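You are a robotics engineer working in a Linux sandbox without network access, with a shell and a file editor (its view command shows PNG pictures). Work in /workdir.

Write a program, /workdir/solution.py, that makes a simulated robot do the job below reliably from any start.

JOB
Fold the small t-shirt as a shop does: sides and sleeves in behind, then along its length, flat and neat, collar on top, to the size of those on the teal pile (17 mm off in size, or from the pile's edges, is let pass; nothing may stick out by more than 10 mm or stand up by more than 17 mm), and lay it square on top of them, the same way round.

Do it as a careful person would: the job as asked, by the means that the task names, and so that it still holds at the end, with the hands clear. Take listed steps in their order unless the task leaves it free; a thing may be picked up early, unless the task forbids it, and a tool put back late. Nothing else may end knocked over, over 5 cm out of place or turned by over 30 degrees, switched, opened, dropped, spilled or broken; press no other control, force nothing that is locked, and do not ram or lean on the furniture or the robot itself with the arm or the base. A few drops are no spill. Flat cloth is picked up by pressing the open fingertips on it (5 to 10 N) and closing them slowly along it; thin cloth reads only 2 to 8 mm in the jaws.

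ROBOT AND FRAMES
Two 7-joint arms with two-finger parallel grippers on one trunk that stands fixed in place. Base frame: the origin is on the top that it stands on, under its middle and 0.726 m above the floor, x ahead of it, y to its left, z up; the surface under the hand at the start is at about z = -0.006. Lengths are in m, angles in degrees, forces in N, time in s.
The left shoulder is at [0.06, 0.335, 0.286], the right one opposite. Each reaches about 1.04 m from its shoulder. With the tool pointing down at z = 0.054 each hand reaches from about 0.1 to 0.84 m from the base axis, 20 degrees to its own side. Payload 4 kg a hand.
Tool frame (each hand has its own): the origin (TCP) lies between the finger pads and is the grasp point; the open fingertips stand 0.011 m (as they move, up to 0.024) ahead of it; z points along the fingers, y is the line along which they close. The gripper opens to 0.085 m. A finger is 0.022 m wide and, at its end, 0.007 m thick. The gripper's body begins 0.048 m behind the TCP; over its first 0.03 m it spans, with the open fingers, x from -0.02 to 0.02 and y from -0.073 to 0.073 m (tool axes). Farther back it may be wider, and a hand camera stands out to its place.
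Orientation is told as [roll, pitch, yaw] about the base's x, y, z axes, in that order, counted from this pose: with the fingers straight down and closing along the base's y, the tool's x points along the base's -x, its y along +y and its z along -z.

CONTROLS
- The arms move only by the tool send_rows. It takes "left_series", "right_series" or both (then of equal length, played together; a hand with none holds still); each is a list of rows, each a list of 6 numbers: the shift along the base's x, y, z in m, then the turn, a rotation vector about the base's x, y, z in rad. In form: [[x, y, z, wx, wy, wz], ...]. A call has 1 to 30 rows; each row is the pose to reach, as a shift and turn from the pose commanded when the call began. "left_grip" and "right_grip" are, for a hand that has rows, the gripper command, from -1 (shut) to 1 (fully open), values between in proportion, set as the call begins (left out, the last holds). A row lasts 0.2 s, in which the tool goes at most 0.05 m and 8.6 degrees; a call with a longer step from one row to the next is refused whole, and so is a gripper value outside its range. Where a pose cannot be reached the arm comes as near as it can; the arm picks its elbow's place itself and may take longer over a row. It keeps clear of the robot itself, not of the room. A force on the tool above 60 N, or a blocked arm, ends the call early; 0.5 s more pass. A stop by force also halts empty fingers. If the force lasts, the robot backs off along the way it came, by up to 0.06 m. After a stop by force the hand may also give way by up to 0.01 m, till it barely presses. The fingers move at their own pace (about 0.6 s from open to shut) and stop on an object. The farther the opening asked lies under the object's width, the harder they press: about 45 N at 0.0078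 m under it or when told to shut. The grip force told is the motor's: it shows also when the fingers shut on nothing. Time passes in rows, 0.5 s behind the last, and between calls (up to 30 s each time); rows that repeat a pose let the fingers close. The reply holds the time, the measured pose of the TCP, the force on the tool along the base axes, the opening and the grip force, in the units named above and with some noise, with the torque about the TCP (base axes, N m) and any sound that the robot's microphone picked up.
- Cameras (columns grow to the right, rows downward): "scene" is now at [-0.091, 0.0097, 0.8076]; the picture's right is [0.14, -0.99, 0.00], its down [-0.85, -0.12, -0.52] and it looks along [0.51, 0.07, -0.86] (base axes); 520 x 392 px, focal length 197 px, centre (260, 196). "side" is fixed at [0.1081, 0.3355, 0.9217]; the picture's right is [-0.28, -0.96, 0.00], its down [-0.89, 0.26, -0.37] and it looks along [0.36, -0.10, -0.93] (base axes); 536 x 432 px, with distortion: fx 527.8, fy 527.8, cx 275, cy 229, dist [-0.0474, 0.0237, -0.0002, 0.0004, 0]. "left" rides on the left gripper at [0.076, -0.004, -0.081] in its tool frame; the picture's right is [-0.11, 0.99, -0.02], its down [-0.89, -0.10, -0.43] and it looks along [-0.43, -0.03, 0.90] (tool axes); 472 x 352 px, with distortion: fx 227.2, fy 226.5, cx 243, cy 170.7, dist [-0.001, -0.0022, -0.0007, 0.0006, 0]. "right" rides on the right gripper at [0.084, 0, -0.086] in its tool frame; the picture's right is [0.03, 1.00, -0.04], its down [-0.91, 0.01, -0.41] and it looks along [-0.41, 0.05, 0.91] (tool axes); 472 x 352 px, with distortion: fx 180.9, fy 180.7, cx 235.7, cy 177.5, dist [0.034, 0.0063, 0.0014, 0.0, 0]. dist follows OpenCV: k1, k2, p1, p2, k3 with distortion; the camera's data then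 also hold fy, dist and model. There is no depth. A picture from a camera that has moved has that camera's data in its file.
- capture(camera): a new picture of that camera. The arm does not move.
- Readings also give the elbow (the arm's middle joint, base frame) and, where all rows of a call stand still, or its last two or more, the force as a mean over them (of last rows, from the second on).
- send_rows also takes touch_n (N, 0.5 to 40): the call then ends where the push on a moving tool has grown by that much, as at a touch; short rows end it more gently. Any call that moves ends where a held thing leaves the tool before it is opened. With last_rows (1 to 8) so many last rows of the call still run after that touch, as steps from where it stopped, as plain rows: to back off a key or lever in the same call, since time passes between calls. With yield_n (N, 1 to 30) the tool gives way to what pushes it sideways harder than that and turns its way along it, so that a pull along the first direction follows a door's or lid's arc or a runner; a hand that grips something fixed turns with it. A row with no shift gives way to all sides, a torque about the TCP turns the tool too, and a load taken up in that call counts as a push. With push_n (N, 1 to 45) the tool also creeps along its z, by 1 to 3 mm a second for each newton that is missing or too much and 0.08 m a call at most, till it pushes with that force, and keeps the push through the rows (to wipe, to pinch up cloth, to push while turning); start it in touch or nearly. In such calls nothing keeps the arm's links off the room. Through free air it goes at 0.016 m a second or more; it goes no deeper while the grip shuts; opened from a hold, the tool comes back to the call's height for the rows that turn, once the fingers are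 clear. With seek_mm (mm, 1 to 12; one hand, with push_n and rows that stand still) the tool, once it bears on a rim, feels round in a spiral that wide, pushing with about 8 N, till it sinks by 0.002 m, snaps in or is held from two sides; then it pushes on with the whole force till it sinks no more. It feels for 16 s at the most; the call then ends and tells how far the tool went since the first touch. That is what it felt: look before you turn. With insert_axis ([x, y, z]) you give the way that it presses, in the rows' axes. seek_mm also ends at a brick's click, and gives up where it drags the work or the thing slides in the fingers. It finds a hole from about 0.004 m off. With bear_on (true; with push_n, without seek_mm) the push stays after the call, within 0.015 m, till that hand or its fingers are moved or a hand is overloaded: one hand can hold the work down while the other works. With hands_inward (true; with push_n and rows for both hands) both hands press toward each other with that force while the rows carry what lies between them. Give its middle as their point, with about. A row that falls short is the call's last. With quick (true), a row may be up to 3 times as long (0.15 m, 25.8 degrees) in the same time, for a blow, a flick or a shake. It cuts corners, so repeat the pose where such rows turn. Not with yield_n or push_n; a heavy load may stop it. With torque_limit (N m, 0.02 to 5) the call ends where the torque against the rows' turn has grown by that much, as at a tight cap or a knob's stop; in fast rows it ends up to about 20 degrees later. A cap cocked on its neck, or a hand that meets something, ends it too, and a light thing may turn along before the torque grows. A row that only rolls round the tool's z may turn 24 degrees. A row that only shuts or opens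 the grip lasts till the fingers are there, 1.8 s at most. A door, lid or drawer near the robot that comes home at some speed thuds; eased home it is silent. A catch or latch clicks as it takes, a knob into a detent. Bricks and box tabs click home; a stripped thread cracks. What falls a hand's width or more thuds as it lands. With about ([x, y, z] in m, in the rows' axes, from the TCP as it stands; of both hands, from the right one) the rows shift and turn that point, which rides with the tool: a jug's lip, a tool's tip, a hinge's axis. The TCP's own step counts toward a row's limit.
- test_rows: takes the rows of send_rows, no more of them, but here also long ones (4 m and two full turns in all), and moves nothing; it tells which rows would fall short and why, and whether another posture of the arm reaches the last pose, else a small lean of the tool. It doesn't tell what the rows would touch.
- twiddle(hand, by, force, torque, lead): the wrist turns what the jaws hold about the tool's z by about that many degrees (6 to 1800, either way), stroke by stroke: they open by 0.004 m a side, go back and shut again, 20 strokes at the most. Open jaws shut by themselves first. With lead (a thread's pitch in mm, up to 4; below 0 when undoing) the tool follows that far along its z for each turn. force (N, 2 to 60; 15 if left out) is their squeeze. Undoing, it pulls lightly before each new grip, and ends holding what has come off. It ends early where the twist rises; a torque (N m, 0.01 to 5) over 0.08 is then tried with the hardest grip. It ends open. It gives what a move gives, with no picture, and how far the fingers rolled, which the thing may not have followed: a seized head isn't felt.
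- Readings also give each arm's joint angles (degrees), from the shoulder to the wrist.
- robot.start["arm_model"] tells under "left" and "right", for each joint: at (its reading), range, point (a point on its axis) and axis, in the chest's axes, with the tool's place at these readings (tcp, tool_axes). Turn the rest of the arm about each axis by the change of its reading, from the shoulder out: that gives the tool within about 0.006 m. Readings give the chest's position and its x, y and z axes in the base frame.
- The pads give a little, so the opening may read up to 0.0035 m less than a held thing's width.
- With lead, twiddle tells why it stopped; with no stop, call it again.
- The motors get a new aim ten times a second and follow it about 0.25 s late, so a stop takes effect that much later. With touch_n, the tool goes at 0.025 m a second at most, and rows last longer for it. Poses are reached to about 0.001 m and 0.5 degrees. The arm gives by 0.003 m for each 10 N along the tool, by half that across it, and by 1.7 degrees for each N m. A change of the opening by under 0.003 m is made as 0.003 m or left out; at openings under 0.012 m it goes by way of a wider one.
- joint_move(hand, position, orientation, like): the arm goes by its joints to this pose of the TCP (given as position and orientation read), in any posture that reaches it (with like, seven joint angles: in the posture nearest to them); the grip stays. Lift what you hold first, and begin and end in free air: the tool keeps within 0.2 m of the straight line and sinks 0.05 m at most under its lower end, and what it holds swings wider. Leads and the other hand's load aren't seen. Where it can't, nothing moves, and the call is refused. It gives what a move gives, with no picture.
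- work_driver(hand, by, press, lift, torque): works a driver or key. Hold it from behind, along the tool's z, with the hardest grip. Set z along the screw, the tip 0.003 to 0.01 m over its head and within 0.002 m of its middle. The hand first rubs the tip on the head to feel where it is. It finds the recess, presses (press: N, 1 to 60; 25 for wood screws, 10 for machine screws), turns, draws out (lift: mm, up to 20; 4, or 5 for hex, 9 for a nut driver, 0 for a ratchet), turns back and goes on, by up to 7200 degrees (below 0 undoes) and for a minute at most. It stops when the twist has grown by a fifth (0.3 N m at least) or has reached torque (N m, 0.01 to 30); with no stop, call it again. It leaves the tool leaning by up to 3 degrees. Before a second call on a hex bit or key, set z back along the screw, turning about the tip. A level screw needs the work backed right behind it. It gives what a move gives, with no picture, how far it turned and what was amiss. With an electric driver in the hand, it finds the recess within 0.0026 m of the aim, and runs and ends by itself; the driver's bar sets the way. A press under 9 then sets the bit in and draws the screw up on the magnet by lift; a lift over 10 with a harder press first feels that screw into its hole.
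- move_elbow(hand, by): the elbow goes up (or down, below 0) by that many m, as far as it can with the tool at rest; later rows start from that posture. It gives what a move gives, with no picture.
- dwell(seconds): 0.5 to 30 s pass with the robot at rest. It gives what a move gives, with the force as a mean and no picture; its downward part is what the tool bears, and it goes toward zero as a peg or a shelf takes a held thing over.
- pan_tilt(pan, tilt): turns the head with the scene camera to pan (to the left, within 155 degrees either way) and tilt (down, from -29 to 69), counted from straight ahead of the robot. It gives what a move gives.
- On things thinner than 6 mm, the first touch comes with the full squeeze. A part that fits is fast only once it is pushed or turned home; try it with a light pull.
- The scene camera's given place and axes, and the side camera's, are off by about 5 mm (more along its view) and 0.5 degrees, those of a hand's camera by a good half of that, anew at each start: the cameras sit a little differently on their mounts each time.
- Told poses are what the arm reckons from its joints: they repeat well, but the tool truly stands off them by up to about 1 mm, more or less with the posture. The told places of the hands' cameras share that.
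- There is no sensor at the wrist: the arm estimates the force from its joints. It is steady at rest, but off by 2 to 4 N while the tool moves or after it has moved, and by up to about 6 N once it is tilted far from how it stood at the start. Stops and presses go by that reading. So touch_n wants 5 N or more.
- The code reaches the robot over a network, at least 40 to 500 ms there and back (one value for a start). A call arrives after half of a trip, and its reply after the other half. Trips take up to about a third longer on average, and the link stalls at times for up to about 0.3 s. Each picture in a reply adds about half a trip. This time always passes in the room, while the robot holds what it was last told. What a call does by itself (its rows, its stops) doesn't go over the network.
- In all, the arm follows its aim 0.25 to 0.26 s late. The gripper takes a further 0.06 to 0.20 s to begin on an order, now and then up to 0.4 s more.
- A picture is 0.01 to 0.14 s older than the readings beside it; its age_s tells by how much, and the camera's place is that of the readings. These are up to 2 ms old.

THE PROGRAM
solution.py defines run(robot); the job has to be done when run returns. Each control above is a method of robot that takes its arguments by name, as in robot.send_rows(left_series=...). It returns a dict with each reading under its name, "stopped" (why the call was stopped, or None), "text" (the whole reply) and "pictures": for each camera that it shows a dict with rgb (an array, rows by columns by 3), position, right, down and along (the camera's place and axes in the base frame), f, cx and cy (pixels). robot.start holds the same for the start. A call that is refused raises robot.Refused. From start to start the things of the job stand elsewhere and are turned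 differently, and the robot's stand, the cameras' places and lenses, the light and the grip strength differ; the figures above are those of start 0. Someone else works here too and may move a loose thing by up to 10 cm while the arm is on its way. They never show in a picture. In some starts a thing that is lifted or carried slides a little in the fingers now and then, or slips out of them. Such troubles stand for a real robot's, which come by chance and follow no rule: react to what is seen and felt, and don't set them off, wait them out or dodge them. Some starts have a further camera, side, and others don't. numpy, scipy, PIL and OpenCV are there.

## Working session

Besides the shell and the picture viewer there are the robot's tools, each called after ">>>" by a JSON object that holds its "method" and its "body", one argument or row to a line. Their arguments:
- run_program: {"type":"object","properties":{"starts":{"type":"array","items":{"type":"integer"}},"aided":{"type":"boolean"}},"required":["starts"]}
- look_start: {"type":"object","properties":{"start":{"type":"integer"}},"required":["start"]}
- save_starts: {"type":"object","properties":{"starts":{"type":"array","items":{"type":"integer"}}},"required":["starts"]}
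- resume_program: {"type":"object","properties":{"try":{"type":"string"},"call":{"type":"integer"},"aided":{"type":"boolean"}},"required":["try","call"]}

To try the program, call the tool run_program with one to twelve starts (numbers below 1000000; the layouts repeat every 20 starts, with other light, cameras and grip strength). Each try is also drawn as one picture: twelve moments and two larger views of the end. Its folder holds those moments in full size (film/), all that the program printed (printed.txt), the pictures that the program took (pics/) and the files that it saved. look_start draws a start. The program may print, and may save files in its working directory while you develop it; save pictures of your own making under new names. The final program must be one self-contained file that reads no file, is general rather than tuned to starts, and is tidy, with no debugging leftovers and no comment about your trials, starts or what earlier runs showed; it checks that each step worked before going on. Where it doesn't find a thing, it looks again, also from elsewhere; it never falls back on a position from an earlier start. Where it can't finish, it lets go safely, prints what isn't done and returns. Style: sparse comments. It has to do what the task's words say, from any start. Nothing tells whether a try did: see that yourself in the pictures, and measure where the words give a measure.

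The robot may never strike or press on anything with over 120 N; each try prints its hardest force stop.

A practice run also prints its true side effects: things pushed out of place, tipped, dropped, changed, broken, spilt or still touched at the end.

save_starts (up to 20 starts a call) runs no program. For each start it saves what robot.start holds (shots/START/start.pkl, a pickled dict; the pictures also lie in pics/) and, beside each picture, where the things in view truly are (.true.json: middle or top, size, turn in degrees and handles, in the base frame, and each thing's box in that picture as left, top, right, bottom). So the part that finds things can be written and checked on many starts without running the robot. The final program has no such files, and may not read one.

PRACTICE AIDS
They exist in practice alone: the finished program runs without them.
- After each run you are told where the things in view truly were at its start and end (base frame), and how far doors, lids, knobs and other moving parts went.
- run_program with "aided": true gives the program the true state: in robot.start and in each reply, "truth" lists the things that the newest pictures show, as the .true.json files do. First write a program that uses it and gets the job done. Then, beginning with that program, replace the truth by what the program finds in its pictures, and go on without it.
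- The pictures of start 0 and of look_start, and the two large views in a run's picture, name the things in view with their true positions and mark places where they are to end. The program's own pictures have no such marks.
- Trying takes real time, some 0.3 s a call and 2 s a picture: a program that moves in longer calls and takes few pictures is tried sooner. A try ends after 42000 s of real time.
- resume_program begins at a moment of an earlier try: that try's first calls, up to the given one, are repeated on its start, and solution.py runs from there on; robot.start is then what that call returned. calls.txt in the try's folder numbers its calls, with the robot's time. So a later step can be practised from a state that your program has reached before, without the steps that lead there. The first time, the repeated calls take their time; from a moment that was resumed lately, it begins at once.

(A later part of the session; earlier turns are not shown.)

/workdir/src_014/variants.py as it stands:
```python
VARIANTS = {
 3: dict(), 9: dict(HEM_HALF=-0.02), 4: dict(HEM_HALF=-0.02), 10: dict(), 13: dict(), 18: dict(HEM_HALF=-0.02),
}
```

```bash
cd /workdir && cat src/b_vision.py; cat src/z_dev.py; cat src/variants.py
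```

```text
def square(n):
    return np.ones((n, n), np.uint8)


class View:
    """A picture with its camera's place, corrected by a shift and a turn, and with convex bodies that hide parts of it."""
    FINE = 3

    def __init__(self, picture, correction=np.zeros(6), bodies=()):
        self.picture = picture
        self.rgb = cv2.GaussianBlur(np.asarray(picture['rgb'], np.float32), (0, 0), 0.8)
        self.focal = np.array([picture['f'], picture.get('fy') or picture['f']], float)
        self.centre = np.array([picture['cx'], picture['cy']], float)
        self.dist = np.array(picture.get('dist', np.zeros(5)), float)
        self.correct(correction)
        hidden = np.zeros(self.rgb.shape[:2], np.uint8)
        hidden[[0, -1]] = hidden[:, [0, -1]] = 1
        for corners in bodies:
            cv2.fillConvexPoly(hidden, cv2.convexHull(np.clip(self.pixels(corners), -9999, 9999).astype(np.int32)), 1)
        self.blocked = cv2.dilate(hidden, square(11)) > 0
        self.borders = self.cloth_borders()

    def correct(self, correction):
        axes = np.array([self.picture[k] for k in ('right', 'down', 'along')], float).T
        self.place = np.array(self.picture['position'], float) + axes @ correction[:3]
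        self.axes = axes @ Rot.from_rotvec(correction[3:]).as_matrix()

    def pixels(self, points):
        d = (np.asarray(points) - self.place) @ self.axes
        x, y = (d[..., k] / np.maximum(d[..., 2], 1e-3) for k in (0, 1))
        k1, k2, p1, p2, k3 = self.dist
        r2 = np.minimum(x * x + y * y, 4.0)
        gain = 1 + k1 * r2 + k2 * r2 ** 2 + k3 * r2 ** 3
        bent = [x * gain + 2 * p1 * x * y + p2 * (r2 + 2 * x * x), y * gain + p1 * (r2 + 2 * y * y) + 2 * p2 * x * y]
        return np.stack(bent, -1) * self.focal + self.centre

    def points(self, pixels, z):
        """Where the rays through these pixels meet the level z."""
        bent = (np.reshape(pixels, (-1, 1, 2)) - self.centre) / self.focal
        rays = np.c_[cv2.undistortPoints(bent, np.eye(3), self.dist)[:, 0], np.ones(len(bent))] @ self.axes.T
        return self.place + rays * ((z - self.place[2]) / np.minimum(rays[:, 2:], -0.05))

    def sample(self, image, pixels):
        column, row = np.clip(np.round(pixels), 0, np.array(image.shape[1::-1]) - 1).astype(int).T
        return image[row, column]

    def sees(self, points):
        return ~self.sample(self.blocked, self.pixels(points))

    def cloth_borders(self):
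        """The borders of all teal patches, each set halfway between the colours on its two sides."""
        n = self.FINE
        r, g, b = cv2.split(cv2.resize(self.rgb, None, fx=n, fy=n))
        teal = ((np.minimum(g, 1.2 * b) - r) / (g + r + 20) > 0.15).astype(np.uint8)
        teal = cv2.morphologyEx(teal, cv2.MORPH_OPEN, square(3 * n))
        tint = (g + b) / 2 - r
        halfway = (cv2.dilate(tint, square(7 * n)) + cv2.erode(tint, square(7 * n))) / 2
        mask = cv2.erode(teal, square(5 * n)) | (cv2.dilate(teal, square(5 * n)) & (tint > halfway))
        mask = cv2.morphologyEx(mask, cv2.MORPH_OPEN, square(n))
        found = cv2.findContours(mask, cv2.RETR_EXTERNAL, cv2.CHAIN_APPROX_NONE)[0]
        return [(c[:, 0] + 0.5) / n - 0.5 for c in found if cv2.contourArea(c) > 100 * n * n]

    def patches(self, z):
        return [Patch(self, border, z) for border in self.borders]

    def patch_at(self, point, within=0.12):
        """The sizeable patch that covers this point or comes nearest to it, if any."""
        found = [p for p in self.patches(point[2]) if p.area > 0.008 and p.depth(point) > -within]
        return max(found, key=lambda p: p.depth(point), default=None)


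class Patch:
    """A teal patch of a view, laid on a level. Its edge leaves out what the fingers or the frame cut."""

    def __init__(self, view, border, z):
        self.view, self.border, self.z = view, border, z
        self.free = ~view.sample(view.blocked, border)
        self.outline = view.points(border, z)
        self.edge = self.outline[self.free]
        self.polygon = self.outline[:, :2].astype(np.float32)
        m = cv2.moments(self.polygon)
        self.area = m['m00']
        self.middle = np.array([m['m10'] / max(self.area, 1e-9), m['m01'] / max(self.area, 1e-9), z])

    def depth(self, point):
        return cv2.pointPolygonTest(self.polygon, (float(point[0]), float(point[1])), True)

    def print_place(self):
        """The middle of the yellow print, if it shows."""
        r, g, b = cv2.split(self.view.rgb)
        inside = cv2.fillPoly(np.zeros(r.shape, np.uint8), [np.round(self.border).astype(np.int32)], 1)
        rows, columns = np.nonzero((inside > 0) & (np.minimum(r, g) > 1.5 * b + 20))
        if len(rows) < 0.01 * inside.sum():
            return None
        return self.view.points(np.c_[columns, rows], self.z).mean(0)


def calibrate(patches, z):
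    """The correction of the hand camera that makes several views of one flat outline agree."""
    def misfit(x):
        correction = x * [0.003, 0.003, 0.005, 0.005, 0.005, 0.005]
        for p in patches:
            p.view.correct(correction)
        outlines = [p.view.points(p.border, z) for p in patches]
        gaps = []
        for p, a in zip(patches, outlines):
            tree = cKDTree(a)
            normals = np.cross(np.roll(a, 9, 0) - np.roll(a, -9, 0), UP)
            normals /= np.linalg.norm(normals, axis=1, keepdims=True) + 1e-9
            for q, b in zip(patches, outlines):
                if q is not p:
                    if (p, q) not in pairs:
                        distance, near = tree.query(b)
                        keep = np.flatnonzero(q.free & p.free[near] & (distance < limit))[::8]
                        pairs[p, q] = near[keep], keep
                    near, keep = pairs[p, q]
                    gaps.append(((b[keep] - a[near]) * normals[near]).sum(1))
        return np.r_[np.concatenate(gaps) / 0.005, x]

    x = np.zeros(6)
    for limit in (0.025, 0.012, 0.005, 0.003):
        pairs = {}
        x = least_squares(misfit, x).x
    misfit(x)
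    return x * [0.003, 0.003, 0.005, 0.005, 0.005, 0.005]


def mirror_axis(edge, middle):
    """The level direction about which an outline is most nearly symmetric."""
    tree = cKDTree(edge)

    def misfit(angle):
        return np.minimum(tree.query(Frame(middle, turn(UP, angle)[:, 0]).mirrored(edge[::10]))[0], 0.04).mean()

    return turn(UP, min(range(0, 180, 2), key=misfit))[:, 0]


def straight(x, y):
    """Slope and offset of the line that most of the points follow."""
    if len(x) < 10 or np.ptp(x) < 0.02:
        raise Unseen('an edge is hidden')
    line = np.array([0.0, np.median(y)])
    for scale in (0.02, 0.008, 0.003, 0.002):
        line = np.polyfit(x, y, 1, w=1 / (1 + ((y - np.polyval(line, x)) / scale) ** 2))
    return line


def squared_up(frame, edge, near, far):
    """The frame moved to the middle of the straight end, along the sides as they run from near to far."""
    for _ in range(3):
        u, v = frame.of(edge)
        band = (u > near) & (u < far)
        left, right = (straight(u[band & (s * v > 0)], v[band & (s * v > 0)]) for s in (1, -1))
        slope, offset = (left + right) / 2
        width = np.polyval(left - right, (near + far) / 2)
        end = (u < (near + far) / 2) & (abs(v - offset) < 0.38 * width)
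        start = np.polyval(straight(v[end], u[end]), offset)
        frame = Frame(frame.at(start, offset + slope * start), frame.u + slope * frame.v)
    return frame, width


def flat_frame(patch):
    """The frame of a spread shirt, from the middle of its hem."""
    frame = Frame(patch.middle, mirror_axis(patch.edge, patch.middle))
    u, v = frame.of(patch.edge)
    if u[abs(v).argmax()] < 0:
        frame, u = Frame(patch.middle, -frame.u), -u
    frame = squared_up(Frame(frame.at(u.min(), 0), frame.u), patch.edge, 0.07 * np.ptp(u), 0.48 * np.ptp(u))[0]
    tree, points = cKDTree(patch.edge), patch.edge[::4]

    def axis(x):
        return Frame(frame.at(0, x[0]), frame.u + x[1] * frame.v)

    points = points[patch.view.sees(frame.mirrored(points))]
    fit = minimize(lambda x: np.minimum(tree.query(axis(x).mirrored(points))[0], 0.012).mean(), [0, 0], method='Nelder-Mead',
                   options={'initial_simplex': [[0, 0], [0.003, 0], [0, 0.01]], 'fatol': 1e-6})
    return axis(fit.x)


def folded_frame(patch, toward=None):
    """Frame (from the middle of the fold), width and length of a folded shirt.

    The collar lies roughly in the direction given, or else at the ragged end farther from the print.
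    """
    def like_collar(direction):
        if toward is not None:
            return toward @ direction
        u, v = Frame(patch.middle, direction).of(patch.edge)
        end = (u > 0) & (abs(v) < 0.4 * np.ptp(v))
        raggedness = np.abs(u[end] - np.polyval(straight(v[end], u[end]), v[end])).mean()
        return raggedness + 0.1 * (patch.middle - patch.print_place()) @ direction

    angle = cv2.minAreaRect(patch.polygon)[2]
    frame = Frame(patch.middle, max((turn(UP, angle + 90 * k)[:, 0] for k in range(4)), key=like_collar))
    u = frame.of(patch.edge)[0]
    frame, width = squared_up(Frame(frame.at(u.min(), 0), frame.u), patch.edge, 0.12 * np.ptp(u), 0.8 * np.ptp(u))
    return frame, width, frame.of(patch.edge)[0].max()


def top_height(first, second, middle):
    """The level at which two views of a patterned top agree."""
    grid = np.arange(-0.06, 0.06, 0.002)
    pixels = first.pixels(np.array([middle + [x, y, 0] for x in grid for y in grid]))
    pixels = pixels[~first.sample(first.blocked, pixels)]
    colours = first.sample(first.rgb, pixels).sum(1)

    def likeness(z):
        there = second.pixels(first.points(pixels, z))
        seen = ~second.sample(second.blocked, there)
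        return np.corrcoef(colours[seen], second.sample(second.rgb, there[seen]).sum(1))[0, 1] if seen.sum() > 300 else -1

    score, z = max((likeness(z), z) for z in np.arange(-0.005, 0.12, 0.001))
    if score < 0.5:
        raise Unseen('the top of the pile is hidden')
    return z


def follow(view, frame, u, v, z):
    """Fits known outline points to a new view: the moved frame, and how far off they then lie."""
    edges = [p.edge for p in view.patches(frame.origin[2] + z)]
    if not edges:
        raise Unseen('no cloth is in view')
    tree = cKDTree(np.vstack(edges))
    step = max(1, len(u) // 150)

    def moved(x):
        return Frame(frame.at(x[0], x[1]), turn(UP, 250 * x[2]) @ frame.u)

    def gaps(x):
        points = moved(x).at(u[::step, None], v[::step, None], z)
        return np.where(view.sees(points), np.minimum(tree.query(points)[0], 0.03), np.nan)

    def misfit(x):
        return np.nan_to_num(gaps(x), nan=0.012).mean()

    shifts = np.arange(-0.12, 0.121, 0.02)
    x = min(([a, b, c] for a in shifts for b in shifts for c in shifts[2:-2:2]), key=misfit)
    seen = np.isfinite(gaps(x))
    if seen.mean() < 0.3:
        raise Unseen('too little of the outline shows')
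    fit = least_squares(lambda y: np.nan_to_num(gaps(y)[seen], nan=0.002), x, loss='soft_l1', f_scale=0.002)
    return moved(fit.x), np.median(fit.fun)



# ---- dev harness ----
import os, re, pickle, traceback, sys
def say(*a):
    with open('log.txt', 'a') as f: print(*a, file=f)
class Spy:
    def __init__(s, r): s.r = r; s.start = r.start; s.Refused = r.Refused; s.n = 0; s.job = None
    def __getattr__(s, name):
        def f(**k):
            r = getattr(s.r, name)(**k); s.n += 1; s.last = r
            tag = '/'.join(x.name for x in traceback.extract_stack()[:-1] if x.filename == Job.work.__code__.co_filename and x.name not in ('run', 'work', '<lambda>', 'send', 'snap', 'plain_run', 'f'))
            if name == 'capture':
                pickle.dump((r['pictures'][k['camera']], s.job.correction, r.get('truth'), tag), open(f'c{s.n:03d}.pkl', 'wb'))
                t = [o for o in r.get('truth') or [] if o['name'] == 'small t-shirt']
                say(f"[{s.n}] SNAP {k['camera']} {tag}", *([t[0]['centre'], t[0]['top_z']] if t else []))
                return r
            odd = [l for l in r['text'].split('\n') if not l.startswith(('left_', 'right_', 'chest', 'head', 'clock', 'left joints', 'right joints', 'pictures'))]
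            if odd and 'touch_n' not in k: say('NOTE', s.n, tag, odd)
            for h in SIDE:
                if h + '_series' in k or k.get('hand') == h:
                    say(f"[{s.n}] t={r['clock']:.1f} {tag} {h[0]} p={r[h+'_position']} o={r[h+'_orientation']} F={r[h+'_contact_force']} w={r[h+'_grip_width']} g={r[h+'_grasp_force']} q={np.round(r[h+'_joint angles']).astype(int).tolist()} {(r['stopped'] or '')[:30]}")
            return r
        return f
def run(robot):
    s = int(re.search(r'start(\d+)', os.getcwd()).group(1)); var = VARIANTS.get(s, {}); globals().update(var); say('VAR', var)
    spy = Spy(robot)
    if 'FROM' in var: spy.start = pickle.load(open('/workdir/runs/%s/start.pk' % var['FROM'], 'rb'))
    job = spy.job = Job(spy); pickle.dump(spy.start, open('start.pk', 'wb'))
    if 'FROM' in var:
        def rich(v): return Frame(*v[1:]) if isinstance(v, tuple) and isinstance(v[0], str) else tuple(map(rich, v)) if isinstance(v, tuple) else v
        vars(job).update({k: rich(v) for k, v in pickle.load(open('/workdir/runs/%s/job.pk' % var['FROM'], 'rb')).items()})
        job.arms.now = robot.dwell(seconds=0.5); job.left_to_do = ['x']; job.work = lambda: exec(var['DO'], globals(), {'job': job})
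    if 'HOOK' in var: globals()[var['HOOK']](job, spy)
    try:
        try: job.work()
        except GiveUp as e:
            if len(job.left_to_do) > 1: raise
            print('INSPECT', e)
        x = job.arms.pose('right')[1][:, 0]; x = unit(x * [1, 1, 0])
        for d in ([0.06, 0, 0], [0, 0.06, 0]): job.look_down(job.pile.at(job.length / 2, 0) + d, 0.27, x)
    except Exception as e:
        say(traceback.format_exc()); print('FAILED', job.left_to_do[:1], repr(e)[:100])
    def plain(v): return ('F', v.origin, v.u) if isinstance(v, Frame) else tuple(map(plain, v)) if isinstance(v, tuple) else v
    pickle.dump({k: plain(v) for k, v in vars(job).items() if k in ('correction', 'mat', 'pile', 'width', 'length', 'shirt', 'collar', 'bundle')}, open('job.pk', 'wb'))
VARIANTS = {}
```

```bash
cd /workdir && ls dev runs | tail -80 && cat dev/all.sh && cat dev/col.py && cat dev/ev.py
```

```text
007_start7
007_start8
008_start0
008_start1
008_start13
008_start14
008_start15
008_start16
008_start18
008_start19
008_start3
008_start4
008_start5
008_start9
009_start0
009_start1
009_start13
009_start14
009_start15
009_start16
009_start18
009_start19
009_start3
009_start4
009_start5
009_start9
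010_start1
010_start15
011_start16
011_start17
011_start26
011_start3
011_start37
011_start4
011_start6
011_start9
012_start17
012_start26
012_start3
012_start37
012_start4
012_start6
012_start7
012_start9
013_start13
013_start16
013_start17
013_start18
013_start3
013_start6
013_start7
013_start9
014_start10
014_start13
014_start18
014_start3
014_start4
014_start9
015_start0
015_start11
015_start14
015_start15
015_start16
015_start2
016_start1
016_start17
016_start19
016_start23
016_start35
016_start5
016_start6
017_start5
018_start5
019_start21
019_start25
019_start27
019_start28
019_start32
019_start39
019_start84
cd /workdir; for s in ${@:-0 1 2 3 4 6 7 8 9 10 11 12 13 14 15 16 17 18 19}; do echo $s; done | OMP_NUM_THREADS=1 xargs -P2 -n3 python3 dev/fake.py | sort -n | cut -c1-330
import sys,re,glob,pickle,numpy as np; sys.path.insert(0,'/workdir/dev'); import kin
names=['base']*5+['upper']*9+['fore']*8+['hand']*8+['fing']*4+['cam']
for d in sys.argv[2:]:
    st=pickle.load(open(d+'/start.pk','rb')); A={h[0]:kin.Arm(st['arm_model'][h],st[h+'_joint angles']) for h in('left','right')}; G={}
    for l in open(d+'/log.txt'):
        m=re.match(r'\[(\d+)\] t=\S+ (\S+) (\w) .* q=(\[.*?\])',l)
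        if m:
            A[m.group(3)].q=np.radians(eval(m.group(4))); a,b=A['l'].balls(),A['r'].balls(); D=np.linalg.norm(a[:,None,:3]-b[None,:,:3],axis=2)-a[:,None,3]-b[None,:,3]
            best={}
            for i,j in np.ndindex(D.shape): best[names[i]+'-'+names[j]]=min(best.get(names[i]+'-'+names[j],1),D[i,j])
            if re.search(sys.argv[1],m.group(2)): G[m.group(1)]=[(k,round(v*1e3)) for k,v in sorted(best.items(),key=lambda x:x[1])[:4]]
    for k in list(G)[:5]: print(d[-11:],k,G[k])
import pickle,glob,sys,re
exec(open('/workdir/src/a_geom.py').read()+open('/workdir/src/b_vision.py').read())
from scipy.ndimage import median_filter
np.set_printoptions(precision=0,suppress=True,linewidth=220)
RES=.0014
def grid(f,ur,z,vr=.12,res=RES):
    u,v=np.meshgrid(np.arange(ur[1],ur[0],-res),np.arange(vr,-vr,-res),indexing='ij'); return f.at(u[...,None],v[...,None],z),u,v
def warp(view,P,im=None):
    uv=view.pixels(P).astype(np.float32); return cv2.remap(view.picture['rgb'] if im is None else im,uv[...,0],uv[...,1],cv2.INTER_LINEAR)
def sweep(views,f,ur):
    gs=[]
    for v in views:
        g=np.log(v.picture['rgb'].astype(np.float32).sum(2)+30); g=cv2.GaussianBlur(g,(0,0),.7)-cv2.GaussianBlur(g,(0,0),3); gs.append(np.tanh(g/.04))
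    zs=np.arange(-.01,.065,.001); C=[]
    for z in zs:
        P=grid(f,ur,z)[0]; w=[warp(v,P,g) for v,g in zip(views,gs)]; C.append(cv2.GaussianBlur(np.var(w,0)/1,(0,0),3.5)/(cv2.GaussianBlur(np.mean(np.square(w),0),(0,0),3.5)+1e-3))
    return median_filter(zs[np.argmin(C,0)],7),np.min(C,0)
mm=lambda x:np.round(np.array(x)*1e3).astype(int).tolist()
cols=[]
for d in sorted(sum([glob.glob(f'/workdir/runs/{r}_start*') for r in sys.argv[1].split(',')],[]),key=lambda x:int(x.split('start')[1])):
    J=pickle.load(open(d+'/job.pk','rb')); log=open(d+'/log.txt').read(); S=[pickle.load(open(f,'rb')) for f in sorted(glob.glob(d+'/c[0-9]*.pkl'))]
    print('==',d.split('start')[1],log.split('\n')[0][4:],'T',re.findall(r't=(\d+)',log)[-1],'pinches',sum('pinch/unmoved' in s[3] for s in S))
    for l in log.split('\n'):
        if l.startswith('NOTE'): print('   ',l.replace('approached as far as the arm can','')[:230])
    if 'shirt' not in J: continue
    F=lambda t:Frame(t[1],t[2]); sh=F(J['shirt']); V=lambda s:View(s[0],J['correction']); col=[]
    def last(tag):
        c=[s for s in S if tag in s[3]]; return c[-1] if c else None
    tz=[]
    for tag,ur,z in (('fold_sides/survey',(-.03,.48),.008),('fold_length/find_bundle',(.19,.48),.014)):
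        s=last(tag); P=grid(sh,ur,z)[0]; col.append(warp(V(s),P) if s else np.zeros(P.shape,np.uint8))
        if s and s[2]: tz+=[t['top_z']-J['mat'] for t in s[2] if t['name']=='small t-shirt']
    ur=(-.045,.26); pile=F(J['pile']); P,u,v=grid(pile,ur,.014)
    if 'Traceback' not in log:
        vs=[V(s) for s in S[-3:]]; im=warp(vs[0],P); H,c=sweep(vs,pile,ur)
        pp=V(last('find_pile')).patch_at(pile.at(.1,0,-.005)); a,b=pile.of(pp.edge[::10]) if pp and 'HOOK' not in log.split('\n')[0] else (np.array([0,.22]),np.array([-.09,.09]))
        hm=cv2.applyColorMap(np.clip(H/.05*255,0,255).astype(np.uint8),cv2.COLORMAP_TURBO)[...,::-1].copy()
        fp=vs[0].patch_at(pile.at(.1,0,.012)); fa,fb=pile.of(fp.outline)
        m=cv2.fillPoly(np.zeros(H.shape,np.uint8),[np.c_[(.12-fb)/RES,(ur[1]-fa)/RES].astype(np.int32)],1); hm[m==0]=0; inner=(cv2.erode(m,square(11))>0)&(c<.4)
        for x in(im,hm): x[np.clip(((ur[1]-a)/RES).round().astype(int),0,len(im)-1),np.clip(((.12-b)/RES).round().astype(int),0,im.shape[1]-1)]=(255,0,0) if x is im else 255
        col+=[im,hm]; duck=fp.print_place()
        print('   pile',mm([J['width'],J['length'],pile.origin[2]-J['mat']]),'bundle',mm(J['bundle'][1:]),'tops',mm(tz),'over f/c/l/r',mm([a.min()-fa.min(),fa.max()-a.max(),fb.max()-b.max(),b.min()-fb.min()]),'duck',None if duck is None else mm(pile.of(duck)),'H50/98',mm(np.percentile(H[inner],[50,98])))
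        for t in (S[-1][2] or []):
            if t['name']=='small t-shirt':
                C=np.array(pile.of(np.array(t['corners']))).T; C=C[np.argsort((C[:,0]>.1)*2+(C[:,1]<0))]
                print('   true c',mm(pile.of(np.array(t['centre']))),'corners',mm(C),'neck',mm(pile.of(np.array(t['neck']))),'hem',mm(np.array(pile.of(np.array(t['own_corners'][:2]))).T),'top/mean',mm([t['top_z']-pile.origin[2],t['centre'][2]-pile.origin[2]]),'pile c',[mm(pile.of(np.array(q['centre']))) for q in S[-1][2] if q['name']=='folded t-shirt'][:1])
    else: col+=[np.zeros(P.shape,np.uint8)]*2; print('   ',log.strip().split('\n')[-1])
    col=np.vstack(col); cv2.putText(col,d.split('start')[1],(3,18),0,.6,(255,255,0),2); cols.append(col)
cv2.imwrite('/workdir/a.png',np.hstack(cols)[:,:,::-1])
```

```bash
cd /workdir && tail -22 runs/019_start21/log.txt | cut -c1-330
```

```text
  File "solution.py", line 1000, in run
    try: job.work()
         ~~~~~~~~^^
  File "solution.py", line 606, in work
    step()
    ~~~~^^
  File "solution.py", line 878, in stack
    if self.carry_over():
       ~~~~~~~~~~~~~~~^^
  File "solution.py", line 913, in carry_over
    arms.let_go({h: -pile.u for h in SIDE}, 0.032, 0.022)
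    ~~~~~~~~~~~^^^^^^^^^^^^^^^^^^^^^^^^^^^^^^^^^^^^^^^^^^
  File "solution.py", line 539, in let_go
    self.shift({h: [way * wipe * t + z * UP for t, z in stroke] for h, way in ways.items()})
    ~~~~~~~~~~^^^^^^^^^^^^^^^^^^^^^^^^^^^^^^^^^^^^^^^^^^^^^^^^^^^^^^^^^^^^^^^^^^^^^^^^^^^^^^
  File "solution.py", line 533, in shift
    self.trace([{h: (here[h][0] + d, here[h][1]) for h, d in zip(shifts, step)} for step in zip(*shifts.values())])
    ~~~~~~~~~~^^^^^^^^^^^^^^^^^^^^^^^^^^^^^^^^^^^^^^^^^^^^^^^^^^^^^^^^^^^^^^^^^^^^^^^^^^^^^^^^^^^^^^^^^^^^^^^^^^^^^
  File "solution.py", line 464, in trace
    raise Blocked('an arm cannot get there')
<run_path>.Blocked: an arm cannot get there
```

```bash
cd /workdir && grep -n "carry_over" runs/019_start21/log.txt | tail -22 | cut -c1-360; cat dev/kin.py; cat dev/fake.py
```

```text
131:[82] t=181.0 stack/carry_over/let_go/shift/trace l p=[0.1861, -0.3316, 0.0632] o=[-23.5, 36.6, 71.4] F=[-0.9, 0.2, -0.1] w=0.0324 g=0.2 q=[103, 52, 32, 104, 42, -18, -35] 
132:[82] t=181.0 stack/carry_over/let_go/shift/trace r p=[0.1639, -0.4873, 0.1354] o=[-21.0, -23.3, 94.4] F=[0.7, -1.6, -2.1] w=0.032 g=0.0 q=[-60, 22, 38, 135, -33, 61, 34] 
133:NOTE 83 stack/carry_over/let_go/shift/trace ['left hand out of reach, approached as far as the arm can: row 1 (row 1: the arm would meet the other arm; short by 0.039 m and 0.0 degrees)']
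134:[83] t=181.9 stack/carry_over/let_go/shift/trace l p=[0.1861, -0.3316, 0.0633] o=[-23.5, 36.6, 71.4] F=[-0.9, 0.2, 0.0] w=0.0324 g=0.1 q=[103, 52, 32, 104, 42, -18, -35] 
135:[83] t=181.9 stack/carry_over/let_go/shift/trace r p=[0.1639, -0.4871, 0.1405] o=[-21.0, -23.0, 94.3] F=[0.6, -2.4, -1.6] w=0.032 g=0.1 q=[-60, 21, 38, 135, -32, 61, 33] 
136:NOTE 84 stack/carry_over/let_go/shift/trace ['left hand out of reach, approached as far as the arm can: row 1 (row 1: the arm would meet the other arm; short by 0.039 m and 0.0 degrees)']
137:[84] t=182.8 stack/carry_over/let_go/shift/trace l p=[0.1861, -0.3316, 0.0632] o=[-23.5, 36.6, 71.4] F=[-0.9, 0.2, -0.2] w=0.0324 g=0.0 q=[103, 52, 32, 104, 42, -18, -35] 
138:[84] t=182.8 stack/carry_over/let_go/shift/trace r p=[0.1641, -0.4873, 0.1426] o=[-21.0, -23.0, 94.4] F=[0.3, -2.2, -1.2] w=0.032 g=0.0 q=[-60, 20, 38, 135, -32, 62, 33] 
139:NOTE 85 stack/carry_over/let_go/shift/trace ['left hand out of reach, approached as far as the arm can: row 1 (row 1: the arm would meet the other arm; short by 0.039 m and 0.0 degrees)']
140:[85] t=183.8 stack/carry_over/let_go/shift/trace l p=[0.1861, -0.3316, 0.0632] o=[-23.5, 36.6, 71.4] F=[-0.8, 0.0, -0.2] w=0.0324 g=0.0 q=[103, 52, 32, 104, 42, -18, -35] 
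141:[85] t=183.8 stack/carry_over/let_go/shift/trace r p=[0.164, -0.4869, 0.144] o=[-21.0, -23.0, 94.3] F=[0.0, -2.3, -1.5] w=0.032 g=0.0 q=[-59, 20, 38, 135, -32, 62, 32] 
142:NOTE 86 stack/carry_over/let_go/shift/trace ['left hand out of reach, approached as far as the arm can: row 1 (row 1: the arm would meet the other arm; short by 0.039 m and 0.0 degrees)']
143:[86] t=184.7 stack/carry_over/let_go/shift/trace l p=[0.1861, -0.3316, 0.0633] o=[-23.5, 36.6, 71.4] F=[-0.8, 0.2, -0.1] w=0.0324 g=0.1 q=[103, 52, 32, 104, 42, -18, -35] 
144:[86] t=184.7 stack/carry_over/let_go/shift/trace r p=[0.1641, -0.4867, 0.1449] o=[-21.0, -23.0, 94.3] F=[0.9, -2.3, -1.2] w=0.032 g=0.1 q=[-59, 20, 38, 135, -32, 62, 32] 
145:NOTE 87 stack/carry_over/let_go/shift/trace ['left hand out of reach, approached as far as the arm can: row 1 (row 1: the arm would meet the other arm; short by 0.039 m and 0.0 degrees)']
146:[87] t=185.6 stack/carry_over/let_go/shift/trace l p=[0.1861, -0.3316, 0.0632] o=[-23.5, 36.6, 71.4] F=[-0.9, 0.1, -0.2] w=0.0324 g=0.0 q=[103, 52, 32, 104, 42, -18, -35] 
147:[87] t=185.6 stack/carry_over/let_go/shift/trace r p=[0.1641, -0.4867, 0.1448] o=[-21.0, -23.0, 94.3] F=[0.9, -2.3, -1.2] w=0.032 g=0.1 q=[-59, 20, 38, 135, -32, 62, 32] 
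148:NOTE 88 stack/carry_over/let_go/shift/trace ['left hand out of reach, approached as far as the arm can: row 1 (row 1: the arm would meet the other arm; short by 0.039 m and 0.0 degrees)']
149:[88] t=186.5 stack/carry_over/let_go/shift/trace l p=[0.1861, -0.3316, 0.0632] o=[-23.5, 36.6, 71.4] F=[-0.9, 0.2, -0.1] w=0.0324 g=0.1 q=[103, 52, 32, 104, 42, -18, -35] 
150:[88] t=186.5 stack/carry_over/let_go/shift/trace r p=[0.1639, -0.4866, 0.1459] o=[-21.0, -23.0, 94.3] F=[0.8, -2.3, -1.5] w=0.032 g=0.0 q=[-59, 20, 38, 135, -32, 62, 32] 
159:    if self.carry_over():
161:  File "solution.py", line 913, in carry_over
import numpy as np, cv2
def rod(v): return cv2.Rodrigues(np.asarray(v,float))[0]
class Arm:
    def __init__(s,m,q):
        s.at=np.radians(m['at']); s.lim=np.radians(m['range']); s.P=np.array(m['point'])+[0,0,.2857]; s.A=np.array(m['axis']); s.tcp=np.array(m['tcp'])+[0,0,.2857]; s.T=np.array(m['tool_axes']).T; s.q=np.radians(q)
    def fk(s,q=None):
        q=s.q if q is None else q; R=np.eye(3); t=np.zeros(3); P=[];A=[]
        for p,a,d in zip(s.P,s.A,q-s.at):
            P.append(R@p+t); A.append(R@a); Q=rod(a*d); t=t+R@(p-Q@p); R=R@Q
        return R@s.tcp+t,R@s.T,np.array(P),np.array(A)
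    def go(s,p,T,n=25):
        for _ in range(n):
            x,R,P,A=s.fk(); e=np.r_[p-x,.3*cv2.Rodrigues(T@R.T)[0][:,0]]
            if np.linalg.norm(e)<2e-4: break
            J=np.vstack([np.cross(A,x-P).T,.3*A.T]); e2=e*min(1,.02/np.linalg.norm(e))
            for k in range(2):
                dq=J.T@np.linalg.solve(J@J.T+2e-4*np.eye(6),e2); bad=((s.q+dq<s.lim[:,0])|(s.q+dq>s.lim[:,1]))
                if not bad.any(): break
                J=J*~bad
            s.q=np.clip(s.q+dq,*s.lim.T)
        return np.linalg.norm(e)
    def balls(s):
        x,R,P,A=s.fk(); z=R[:,2]; B=[]
        for a,b,r,n in((P[0]-[0,0,.15],P[1],.05,5),(P[1],P[3],.05,9),(P[3],P[5],.047,8),(P[5],x-.09*z,.042,8),(x-.06*z,x+.015*z,.016,4)):
            B+=[np.r_[c,r] for c in np.linspace(a,b,n)]
        B.append(np.r_[x-.1*z+.085*R[:,0],.033]); return np.array(B)
def gap(a,b):
    A,B=a.balls(),b.balls(); return (np.linalg.norm(A[:,None,:3]-B[None,:,:3],axis=2)-A[:,None,3]-B[None,:,3]).min()
import sys, os, pickle, json, glob, time, numpy as np, cv2
from scipy.spatial.transform import Rotation as Rot
sys.path.insert(0,'/workdir'); import solution as S; import kin
HALF=[(0,.1665),(.26,.165),(.25,.203),(.335,.258),(.346,.2525),(.41,.14),(.44,.065),(.45,.054),(.434,.02)]
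CUT=[(0,.085),(.428,.09),(.44,.065),(.45,.054),(.434,.02)]
def poly(l,r): return np.array(l+[(u,-v) for u,v in r[::-1]])
BUN=[(.22,.088)]+CUT[1:]
SHAPES=[poly(HALF,HALF),poly(HALF,CUT),poly(CUT,CUT),poly(BUN,BUN),(poly(BUN,BUN)-[.33,0])@S.turn(S.UP,-165)[:2,:2]+[.24,0],None]
class Fake:
    class Refused(Exception): pass
    def __init__(s, n):
        s.start = pickle.load(open(f'/workdir/shots/{n%20}/start.pkl','rb'))
        T=s.start['truth'] = sum([json.load(open(f))['things'] for f in glob.glob(f'/workdir/shots/{n%20}/pics/*.true.json')],[])
        s.st = dict(s.start); s.stage=0; s.zm=[t for t in T if t['name']=='dark red mat'][0]['foot_top_z'][1]
        C=np.array([t for t in T if t['name']=='small t-shirt'][0]['own_corners']); s.sh=S.Frame(np.r_[(C[0]+C[1])[:2]/2,s.zm+.007],np.cross(C[1]-C[0],S.UP))
        pl=[t for t in T if t['name']=='folded t-shirt']
        if pl: C=np.array(pl[0]['corners']); hi=C[np.argsort(-C[:,2])[:2]].mean(0); lo=C[np.argsort(C[:,2])[:2]].mean(0)
        else: lo=np.array([.25,-.45,0]); hi=lo+[1,0,0]
        s.pile=S.Frame(np.r_[lo[:2],s.zm+.03],hi-lo)
        p=s.start['pictures']['right']; R=s.R('right'); s.cam={k:R.T@np.array(p[k]) for k in('right','down','along')}; s.cp=R.T@(np.array(p['position'])-s.st['right_position'])
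        s.arm={h:kin.Arm(s.start['arm_model'][h],s.start[h+'_joint angles']) for h in S.SIDE}; s.note=''
        s.dark=p['rgb'].max(2)<30; s.dark[:190]=0
    def R(s,h): return Rot.from_euler('xyz',s.st[h+'_orientation'],degrees=True).as_matrix()@S.TOOL_DOWN
    def pan_tilt(s,**k): return dict(s.st)
    def joint_move(s,hand,position,orientation,like):
        s.st[hand+'_position']=list(np.round(position,4).tolist()); s.st[hand+'_orientation']=np.round(orientation,1).tolist(); a=s.arm[hand]; q=a.q; a.q=np.radians(like); a.go(np.array(position),s.R(hand),100)
        s.st[hand+'_joint angles']=np.degrees(a.q).tolist(); s.st['clock']+=1+np.degrees(abs(q-a.q).max())/18; s.st['text']='clock'; return dict(s.st)
    def dwell(s,**k): return dict(s.st)
    def capture(s, camera):
        s.st['clock'] += 0.4; p=dict(s.start['pictures'][camera])
        if camera=='right':
            R=s.R('right'); p.update({k:R@v for k,v in s.cam.items()},position=R@s.cp+s.st['right_position'])
        im=np.full_like(p['rgb'],140); p['rgb']=im; v=S.View(p)
        def draw(f,P,c):
            P=P[(f.at(P[:,:1],P[:,1:])-v.place)@v.axes[:,2]>.03]
            if len(P)>2: cv2.fillPoly(im,[np.clip(v.pixels(f.at(P[:,:1],P[:,1:]))*16,-1e6,1e6).astype(np.int32)],c,cv2.LINE_AA,4)
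        def dens(P): return np.vstack([np.linspace(a,b,12) for a,b in zip(P,np.roll(P,-1,0))])
        if SHAPES[min(s.stage,5)] is not None: draw(s.sh,dens(SHAPES[s.stage]),(40,130,125))
        draw(s.pile,dens(SHAPES[3]-[.225,0])*[.96,1],(40,130,125)); a=np.linspace(0,6.28,20); draw(s.pile,np.c_[.08+.04*np.cos(a),.035*np.sin(a)],(230,200,50))
        if camera=='right': im[s.dark]=10
        return dict(pictures={camera:p},text='',stopped=None,truth=s.st['truth'])
    def send_rows(s, **k):
        was=any(s.st[h+'_grasp_force']>3 for h in S.SIDE)
        hs=[h for h in S.SIDE if h+'_series' in k]; worst={h:0 for h in hs}; g=1; jump=0; low=1
        for i in range(len(k[hs[0]+'_series'])):
            for h in hs:
                r=np.array(k[h+'_series'][i]); q=s.arm[h].q; worst[h]=max(worst[h],s.arm[h].go(s.st[h+'_position']+r[:3],kin.rod(r[3:])@s.R(h))); jump=max(jump,abs(q-s.arm[h].q).max()); low=min(low,s.arm[h].balls()[-1,2]-.033)
            g=min(g,kin.gap(*s.arm.values()))
        s.st['text']=' '.join(['%s short %.0f'%(h[0].upper(),e*1e3) for h,e in worst.items() if e>.003]+['GAP %.0f'%(g*1e3)]*int(g<.02)+['JUMP %.0f'%np.degrees(jump)]*int(jump>.5)+['CAM %.0f'%(low*1e3)]*int(low<.035)) or 'clock'
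        for h in ('left','right'):
            if h+'_series' not in k: continue
            R = np.array([[0]*6]+k[h+'_series']); assert 2 <= len(R) <= 31
            assert np.linalg.norm(np.diff(R[:,:3],axis=0),axis=1).max() <= 0.05, R
            r = Rot.from_rotvec(R[:,3:]); assert np.degrees((r[1:]*r[:-1].inv()).magnitude()).max() <= 8.6, R
            s.st[h+'_position'] = np.round(np.array(s.st[h+'_position'])+R[-1,:3],4).tolist(); s.st[h+'_contact_force']=[0,0,0]
            if 'touch_n' in k: s.st[h+'_position'][2]=s.zm+.024; s.st[h+'_contact_force']=[0,0,9]
            s.st[h+'_orientation'] = np.round((r[-1]*Rot.from_euler('xyz',s.st[h+'_orientation'],degrees=True)).as_euler('xyz',degrees=True),1).tolist()
            if h+'_grip' in k: g=k[h+'_grip']; s.st[h+'_grip_width']=round(max(.003,(g+1)*.0425),4); s.st[h+'_grasp_force']=40 if g==-1 else 0
            s.st[h+'_joint angles']=np.degrees(s.arm[h].q).tolist()
        if was and not any(s.st[h+'_grasp_force']>3 for h in S.SIDE): s.stage+=1
        s.st['clock'] += 0.2*len(R)+0.6; s.st['stopped']='touch' if 'touch_n' in k else None
        return dict(s.st)
for n in map(int,sys.argv[1:]):
    os.makedirs(f'/tmp/start{n}',exist_ok=True); os.chdir(f'/tmp/start{n}'); os.system('rm -f log.txt *.pkl')
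    t=time.time(); f=Fake(n); S.run(f); print(n,round(f.st['clock']),f.stage,[l[5:].strip().replace('/trace','').replace('/travel','') for l in open('log.txt') if l.startswith('NOTE')])
```

```bash
cd /workdir && grep -n "carry_over" runs/019_start21/log.txt | sed -n 14,40p | cut -c1-300; for r in runs/019_start* runs/016_start* runs/015_start*; do python3 dev/col.py 'carry_over/let_go/shift' $r | head -1; done
```

```text
109:[72] t=160.6 stack/carry_over/trace r p=[0.3979, 0.01, 0.3027] o=[-15.2, -11.8, 78.0] F=[1.6, -2.3, -0.5] w=0.008 g=12.8 q=[35, 13, -19, 96, 16, 55, -164] 
110:[73] SNAP scene stack/carry_over [0.42, 0.078, 0.204] 0.303
111:[74] t=168.0 stack/carry_over/carry/trace l p=[0.4015, -0.3526, 0.2894] o=[-32.5, 20.7, 72.8] F=[0.4, -0.3, -1.0] w=0.0072 g=22.5 q=[56, 44, -29, 60, 48, 51, 8] 
112:[74] t=168.0 stack/carry_over/carry/trace r p=[0.3897, -0.4975, 0.2908] o=[-30.7, -10.2, 91.8] F=[0.3, -0.3, 0.9] w=0.008 g=12.8 q=[-16, 0, 36, 120, -38, 55, -18] 
113:[75] SNAP scene stack/carry_over [0.409, -0.428, 0.194] 0.293
114:[76] t=174.8 stack/carry_over/carry/trace l p=[0.1972, -0.3332, 0.0613] o=[-23.5, 36.6, 71.3] F=[-1.6, -0.2, 0.2] w=0.0072 g=23.2 q=[101, 52, 32, 103, 43, -19, -36] 
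115:[76] t=174.8 stack/carry_over/carry/trace r p=[0.1856, -0.4884, 0.0656] o=[-21.1, -23.0, 94.5] F=[1.0, -1.5, 2.2] w=0.008 g=12.6 q=[-63, 35, 30, 138, -48, 50, 47] 
116:[77] t=176.1 stack/carry_over/let_go/grip l p=[0.1981, -0.3326, 0.0603] o=[-23.5, 36.5, 71.4] F=[-1.7, 1.1, -0.7] w=0.0324 g=0.0 q=[101, 52, 32, 103, 43, -19, -36] 
117:[77] t=176.1 stack/carry_over/let_go/grip r p=[0.1858, -0.4883, 0.0655] o=[-21.0, -23.0, 94.4] F=[0.1, -2.5, 1.9] w=0.032 g=0.1 q=[-63, 35, 30, 138, -48, 50, 47] 
118:NOTE 78 stack/carry_over/let_go/shift/trace ["left hand out of reach, approached as far as the arm can: row 3 (row 3: the arm would meet the robot's body; short by 0.013 m and 0.0 degrees)"]
119:[78] t=177.4 stack/carry_over/let_go/shift/trace l p=[0.1857, -0.3319, 0.0623] o=[-23.5, 36.6, 71.4] F=[-1.1, 0.5, 0.2] w=0.0324 g=0.0 q=[103, 52, 32, 104, 42, -18, -35] 
120:[78] t=177.4 stack/carry_over/let_go/shift/trace r p=[0.1636, -0.4864, 0.074] o=[-20.5, -23.0, 94.2] F=[2.4, -2.3, -0.4] w=0.032 g=0.1 q=[-65, 33, 33, 139, -44, 51, 48] 
121:NOTE 79 stack/carry_over/let_go/shift/trace ["left hand out of reach, approached as far as the arm can: row 1 (row 1: the arm would meet the robot's body; short by 0.011 m and 0.0 degrees)"]
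122:[79] t=178.3 stack/carry_over/let_go/shift/trace l p=[0.186, -0.3318, 0.0621] o=[-23.5, 36.6, 71.4] F=[-1.2, 0.7, 0.2] w=0.0324 g=0.0 q=[103, 52, 32, 104, 42, -18, -35] 
123:[79] t=178.3 stack/carry_over/let_go/shift/trace r p=[0.1637, -0.4864, 0.0737] o=[-21.0, -23.0, 94.5] F=[2.2, -1.6, -0.1] w=0.032 g=0.0 q=[-66, 34, 33, 139, -44, 51, 48] 
124:NOTE 80 stack/carry_over/let_go/shift/trace ['left hand out of reach, approached as far as the arm can: row 1 (row 1: the arm would meet the other arm; short by 0.038 m and 0.0 degrees)']
125:[80] t=179.2 stack/carry_over/let_go/shift/trace l p=[0.1861, -0.3317, 0.0633] o=[-23.5, 36.6, 71.4] F=[-0.8, 0.1, 0.0] w=0.0324 g=0.0 q=[103, 52, 32, 104, 42, -18, -35] 
126:[80] t=179.2 stack/carry_over/let_go/shift/trace r p=[0.1635, -0.4864, 0.105] o=[-20.9, -22.8, 94.4] F=[1.8, -2.5, -0.7] w=0.032 g=0.1 q=[-63, 27, 36, 138, -38, 56, 41] 
127:NOTE 81 stack/carry_over/let_go/shift/trace ['left hand out of reach, approached as far as the arm can: row 1 (row 1: the arm would meet the other arm; short by 0.039 m and 0.0 degrees)']
128:[81] t=180.1 stack/carry_over/let_go/shift/trace l p=[0.1861, -0.3316, 0.0632] o=[-23.5, 36.6, 71.4] F=[-0.8, 0.2, -0.2] w=0.0324 g=0.2 q=[103, 52, 32, 104, 42, -18, -35] 
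129:[81] t=180.1 stack/carry_over/let_go/shift/trace r p=[0.164, -0.4862, 0.1258] o=[-21.0, -22.9, 94.4] F=[1.1, -1.8, -1.0] w=0.032 g=0.1 q=[-61, 23, 37, 136, -35, 59, 36] 
130:NOTE 82 stack/carry_over/let_go/shift/trace ['left hand out of reach, approached as far as the arm can: row 1 (row 1: the arm would meet the other arm; short by 0.039 m and 0.0 degrees)']
131:[82] t=181.0 stack/carry_over/let_go/shift/trace l p=[0.1861, -0.3316, 0.0632] o=[-23.5, 36.6, 71.4] F=[-0.9, 0.2, -0.1] w=0.0324 g=0.2 q=[103, 52, 32, 104, 42, -18, -35] 
132:[82] t=181.0 stack/carry_over/let_go/shift/trace r p=[0.1639, -0.4873, 0.1354] o=[-21.0, -23.3, 94.4] F=[0.7, -1.6, -2.1] w=0.032 g=0.0 q=[-60, 22, 38, 135, -33, 61, 34] 
133:NOTE 83 stack/carry_over/let_go/shift/trace ['left hand out of reach, approached as far as the arm can: row 1 (row 1: the arm would meet the other arm; short by 0.039 m and 0.0 degrees)']
134:[83] t=181.9 stack/carry_over/let_go/shift/trace l p=[0.1861, -0.3316, 0.0633] o=[-23.5, 36.6, 71.4] F=[-0.9, 0.2, 0.0] w=0.0324 g=0.1 q=[103, 52, 32, 104, 42, -18, -35] 
135:[83] t=181.9 stack/carry_over/let_go/shift/trace r p=[0.1639, -0.4871, 0.1405] o=[-21.0, -23.0, 94.3] F=[0.6, -2.4, -1.6] w=0.032 g=0.1 q=[-60, 21, 38, 135, -32, 61, 33] 
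019_start21 78 [('cam-base', 7), ('hand-base', 34), ('cam-upper', 52), ('fing-base', 55)]
019_start25 79 [('fore-upper', 48), ('hand-upper', 53), ('cam-hand', 56), ('cam-fing', 79)]
019_start27 78 [('cam-hand', 62), ('fore-upper', 85), ('hand-upper', 89), ('cam-fing', 92)]
019_start28 77 [('cam-hand', 40), ('cam-fing', 72), ('fing-fing', 96), ('hand-hand', 101)]
019_start32 78 [('cam-hand', 50), ('cam-fing', 79), ('fore-upper', 113), ('fing-fing', 114)]
019_start39 79 [('cam-hand', 38), ('cam-fing', 67), ('hand-base', 67), ('hand-upper', 72)]
019_start84 80 [('cam-hand', 60), ('cam-fing', 87), ('fing-fing', 100), ('cam-base', 108)]
016_start17 84 [('cam-hand', 71), ('cam-fing', 96), ('fing-fing', 106), ('hand-hand', 120)]
016_start23 83 [('cam-hand', 85), ('fing-fing', 107), ('cam-fing', 114), ('fore-upper', 120)]
016_start35 81 [('cam-hand', 99), ('fore-upper', 100), ('fing-fing', 103), ('hand-upper', 105)]
/016_start5 83 [('hand-upper', 94), ('cam-hand', 100), ('fore-upper', 102), ('fing-fing', 103)]
/016_start6 84 [('cam-hand', 75), ('hand-upper', 93), ('hand-base', 95), ('cam-fing', 98)]
/015_start0 76 [('cam-hand', 69), ('fing-fing', 93), ('cam-fing', 98), ('hand-base', 109)]
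015_start11 82 [('cam-hand', 57), ('cam-fing', 87), ('fing-fing', 94), ('cam-base', 108)]
015_start14 82 [('cam-hand', 25), ('cam-fing', 61), ('fing-fing', 86), ('hand-hand', 87)]
015_start15 75 [('fing-fing', 93), ('cam-hand', 97), ('fore-upper', 107), ('hand-upper', 112)]
015_start16 81 [('cam-hand', 39), ('cam-fing', 70), ('fing-fing', 98), ('hand-hand', 99)]
/015_start2 76 [('cam-hand', 60), ('cam-fing', 88), ('fing-fing', 110), ('hand-hand', 116)]
```

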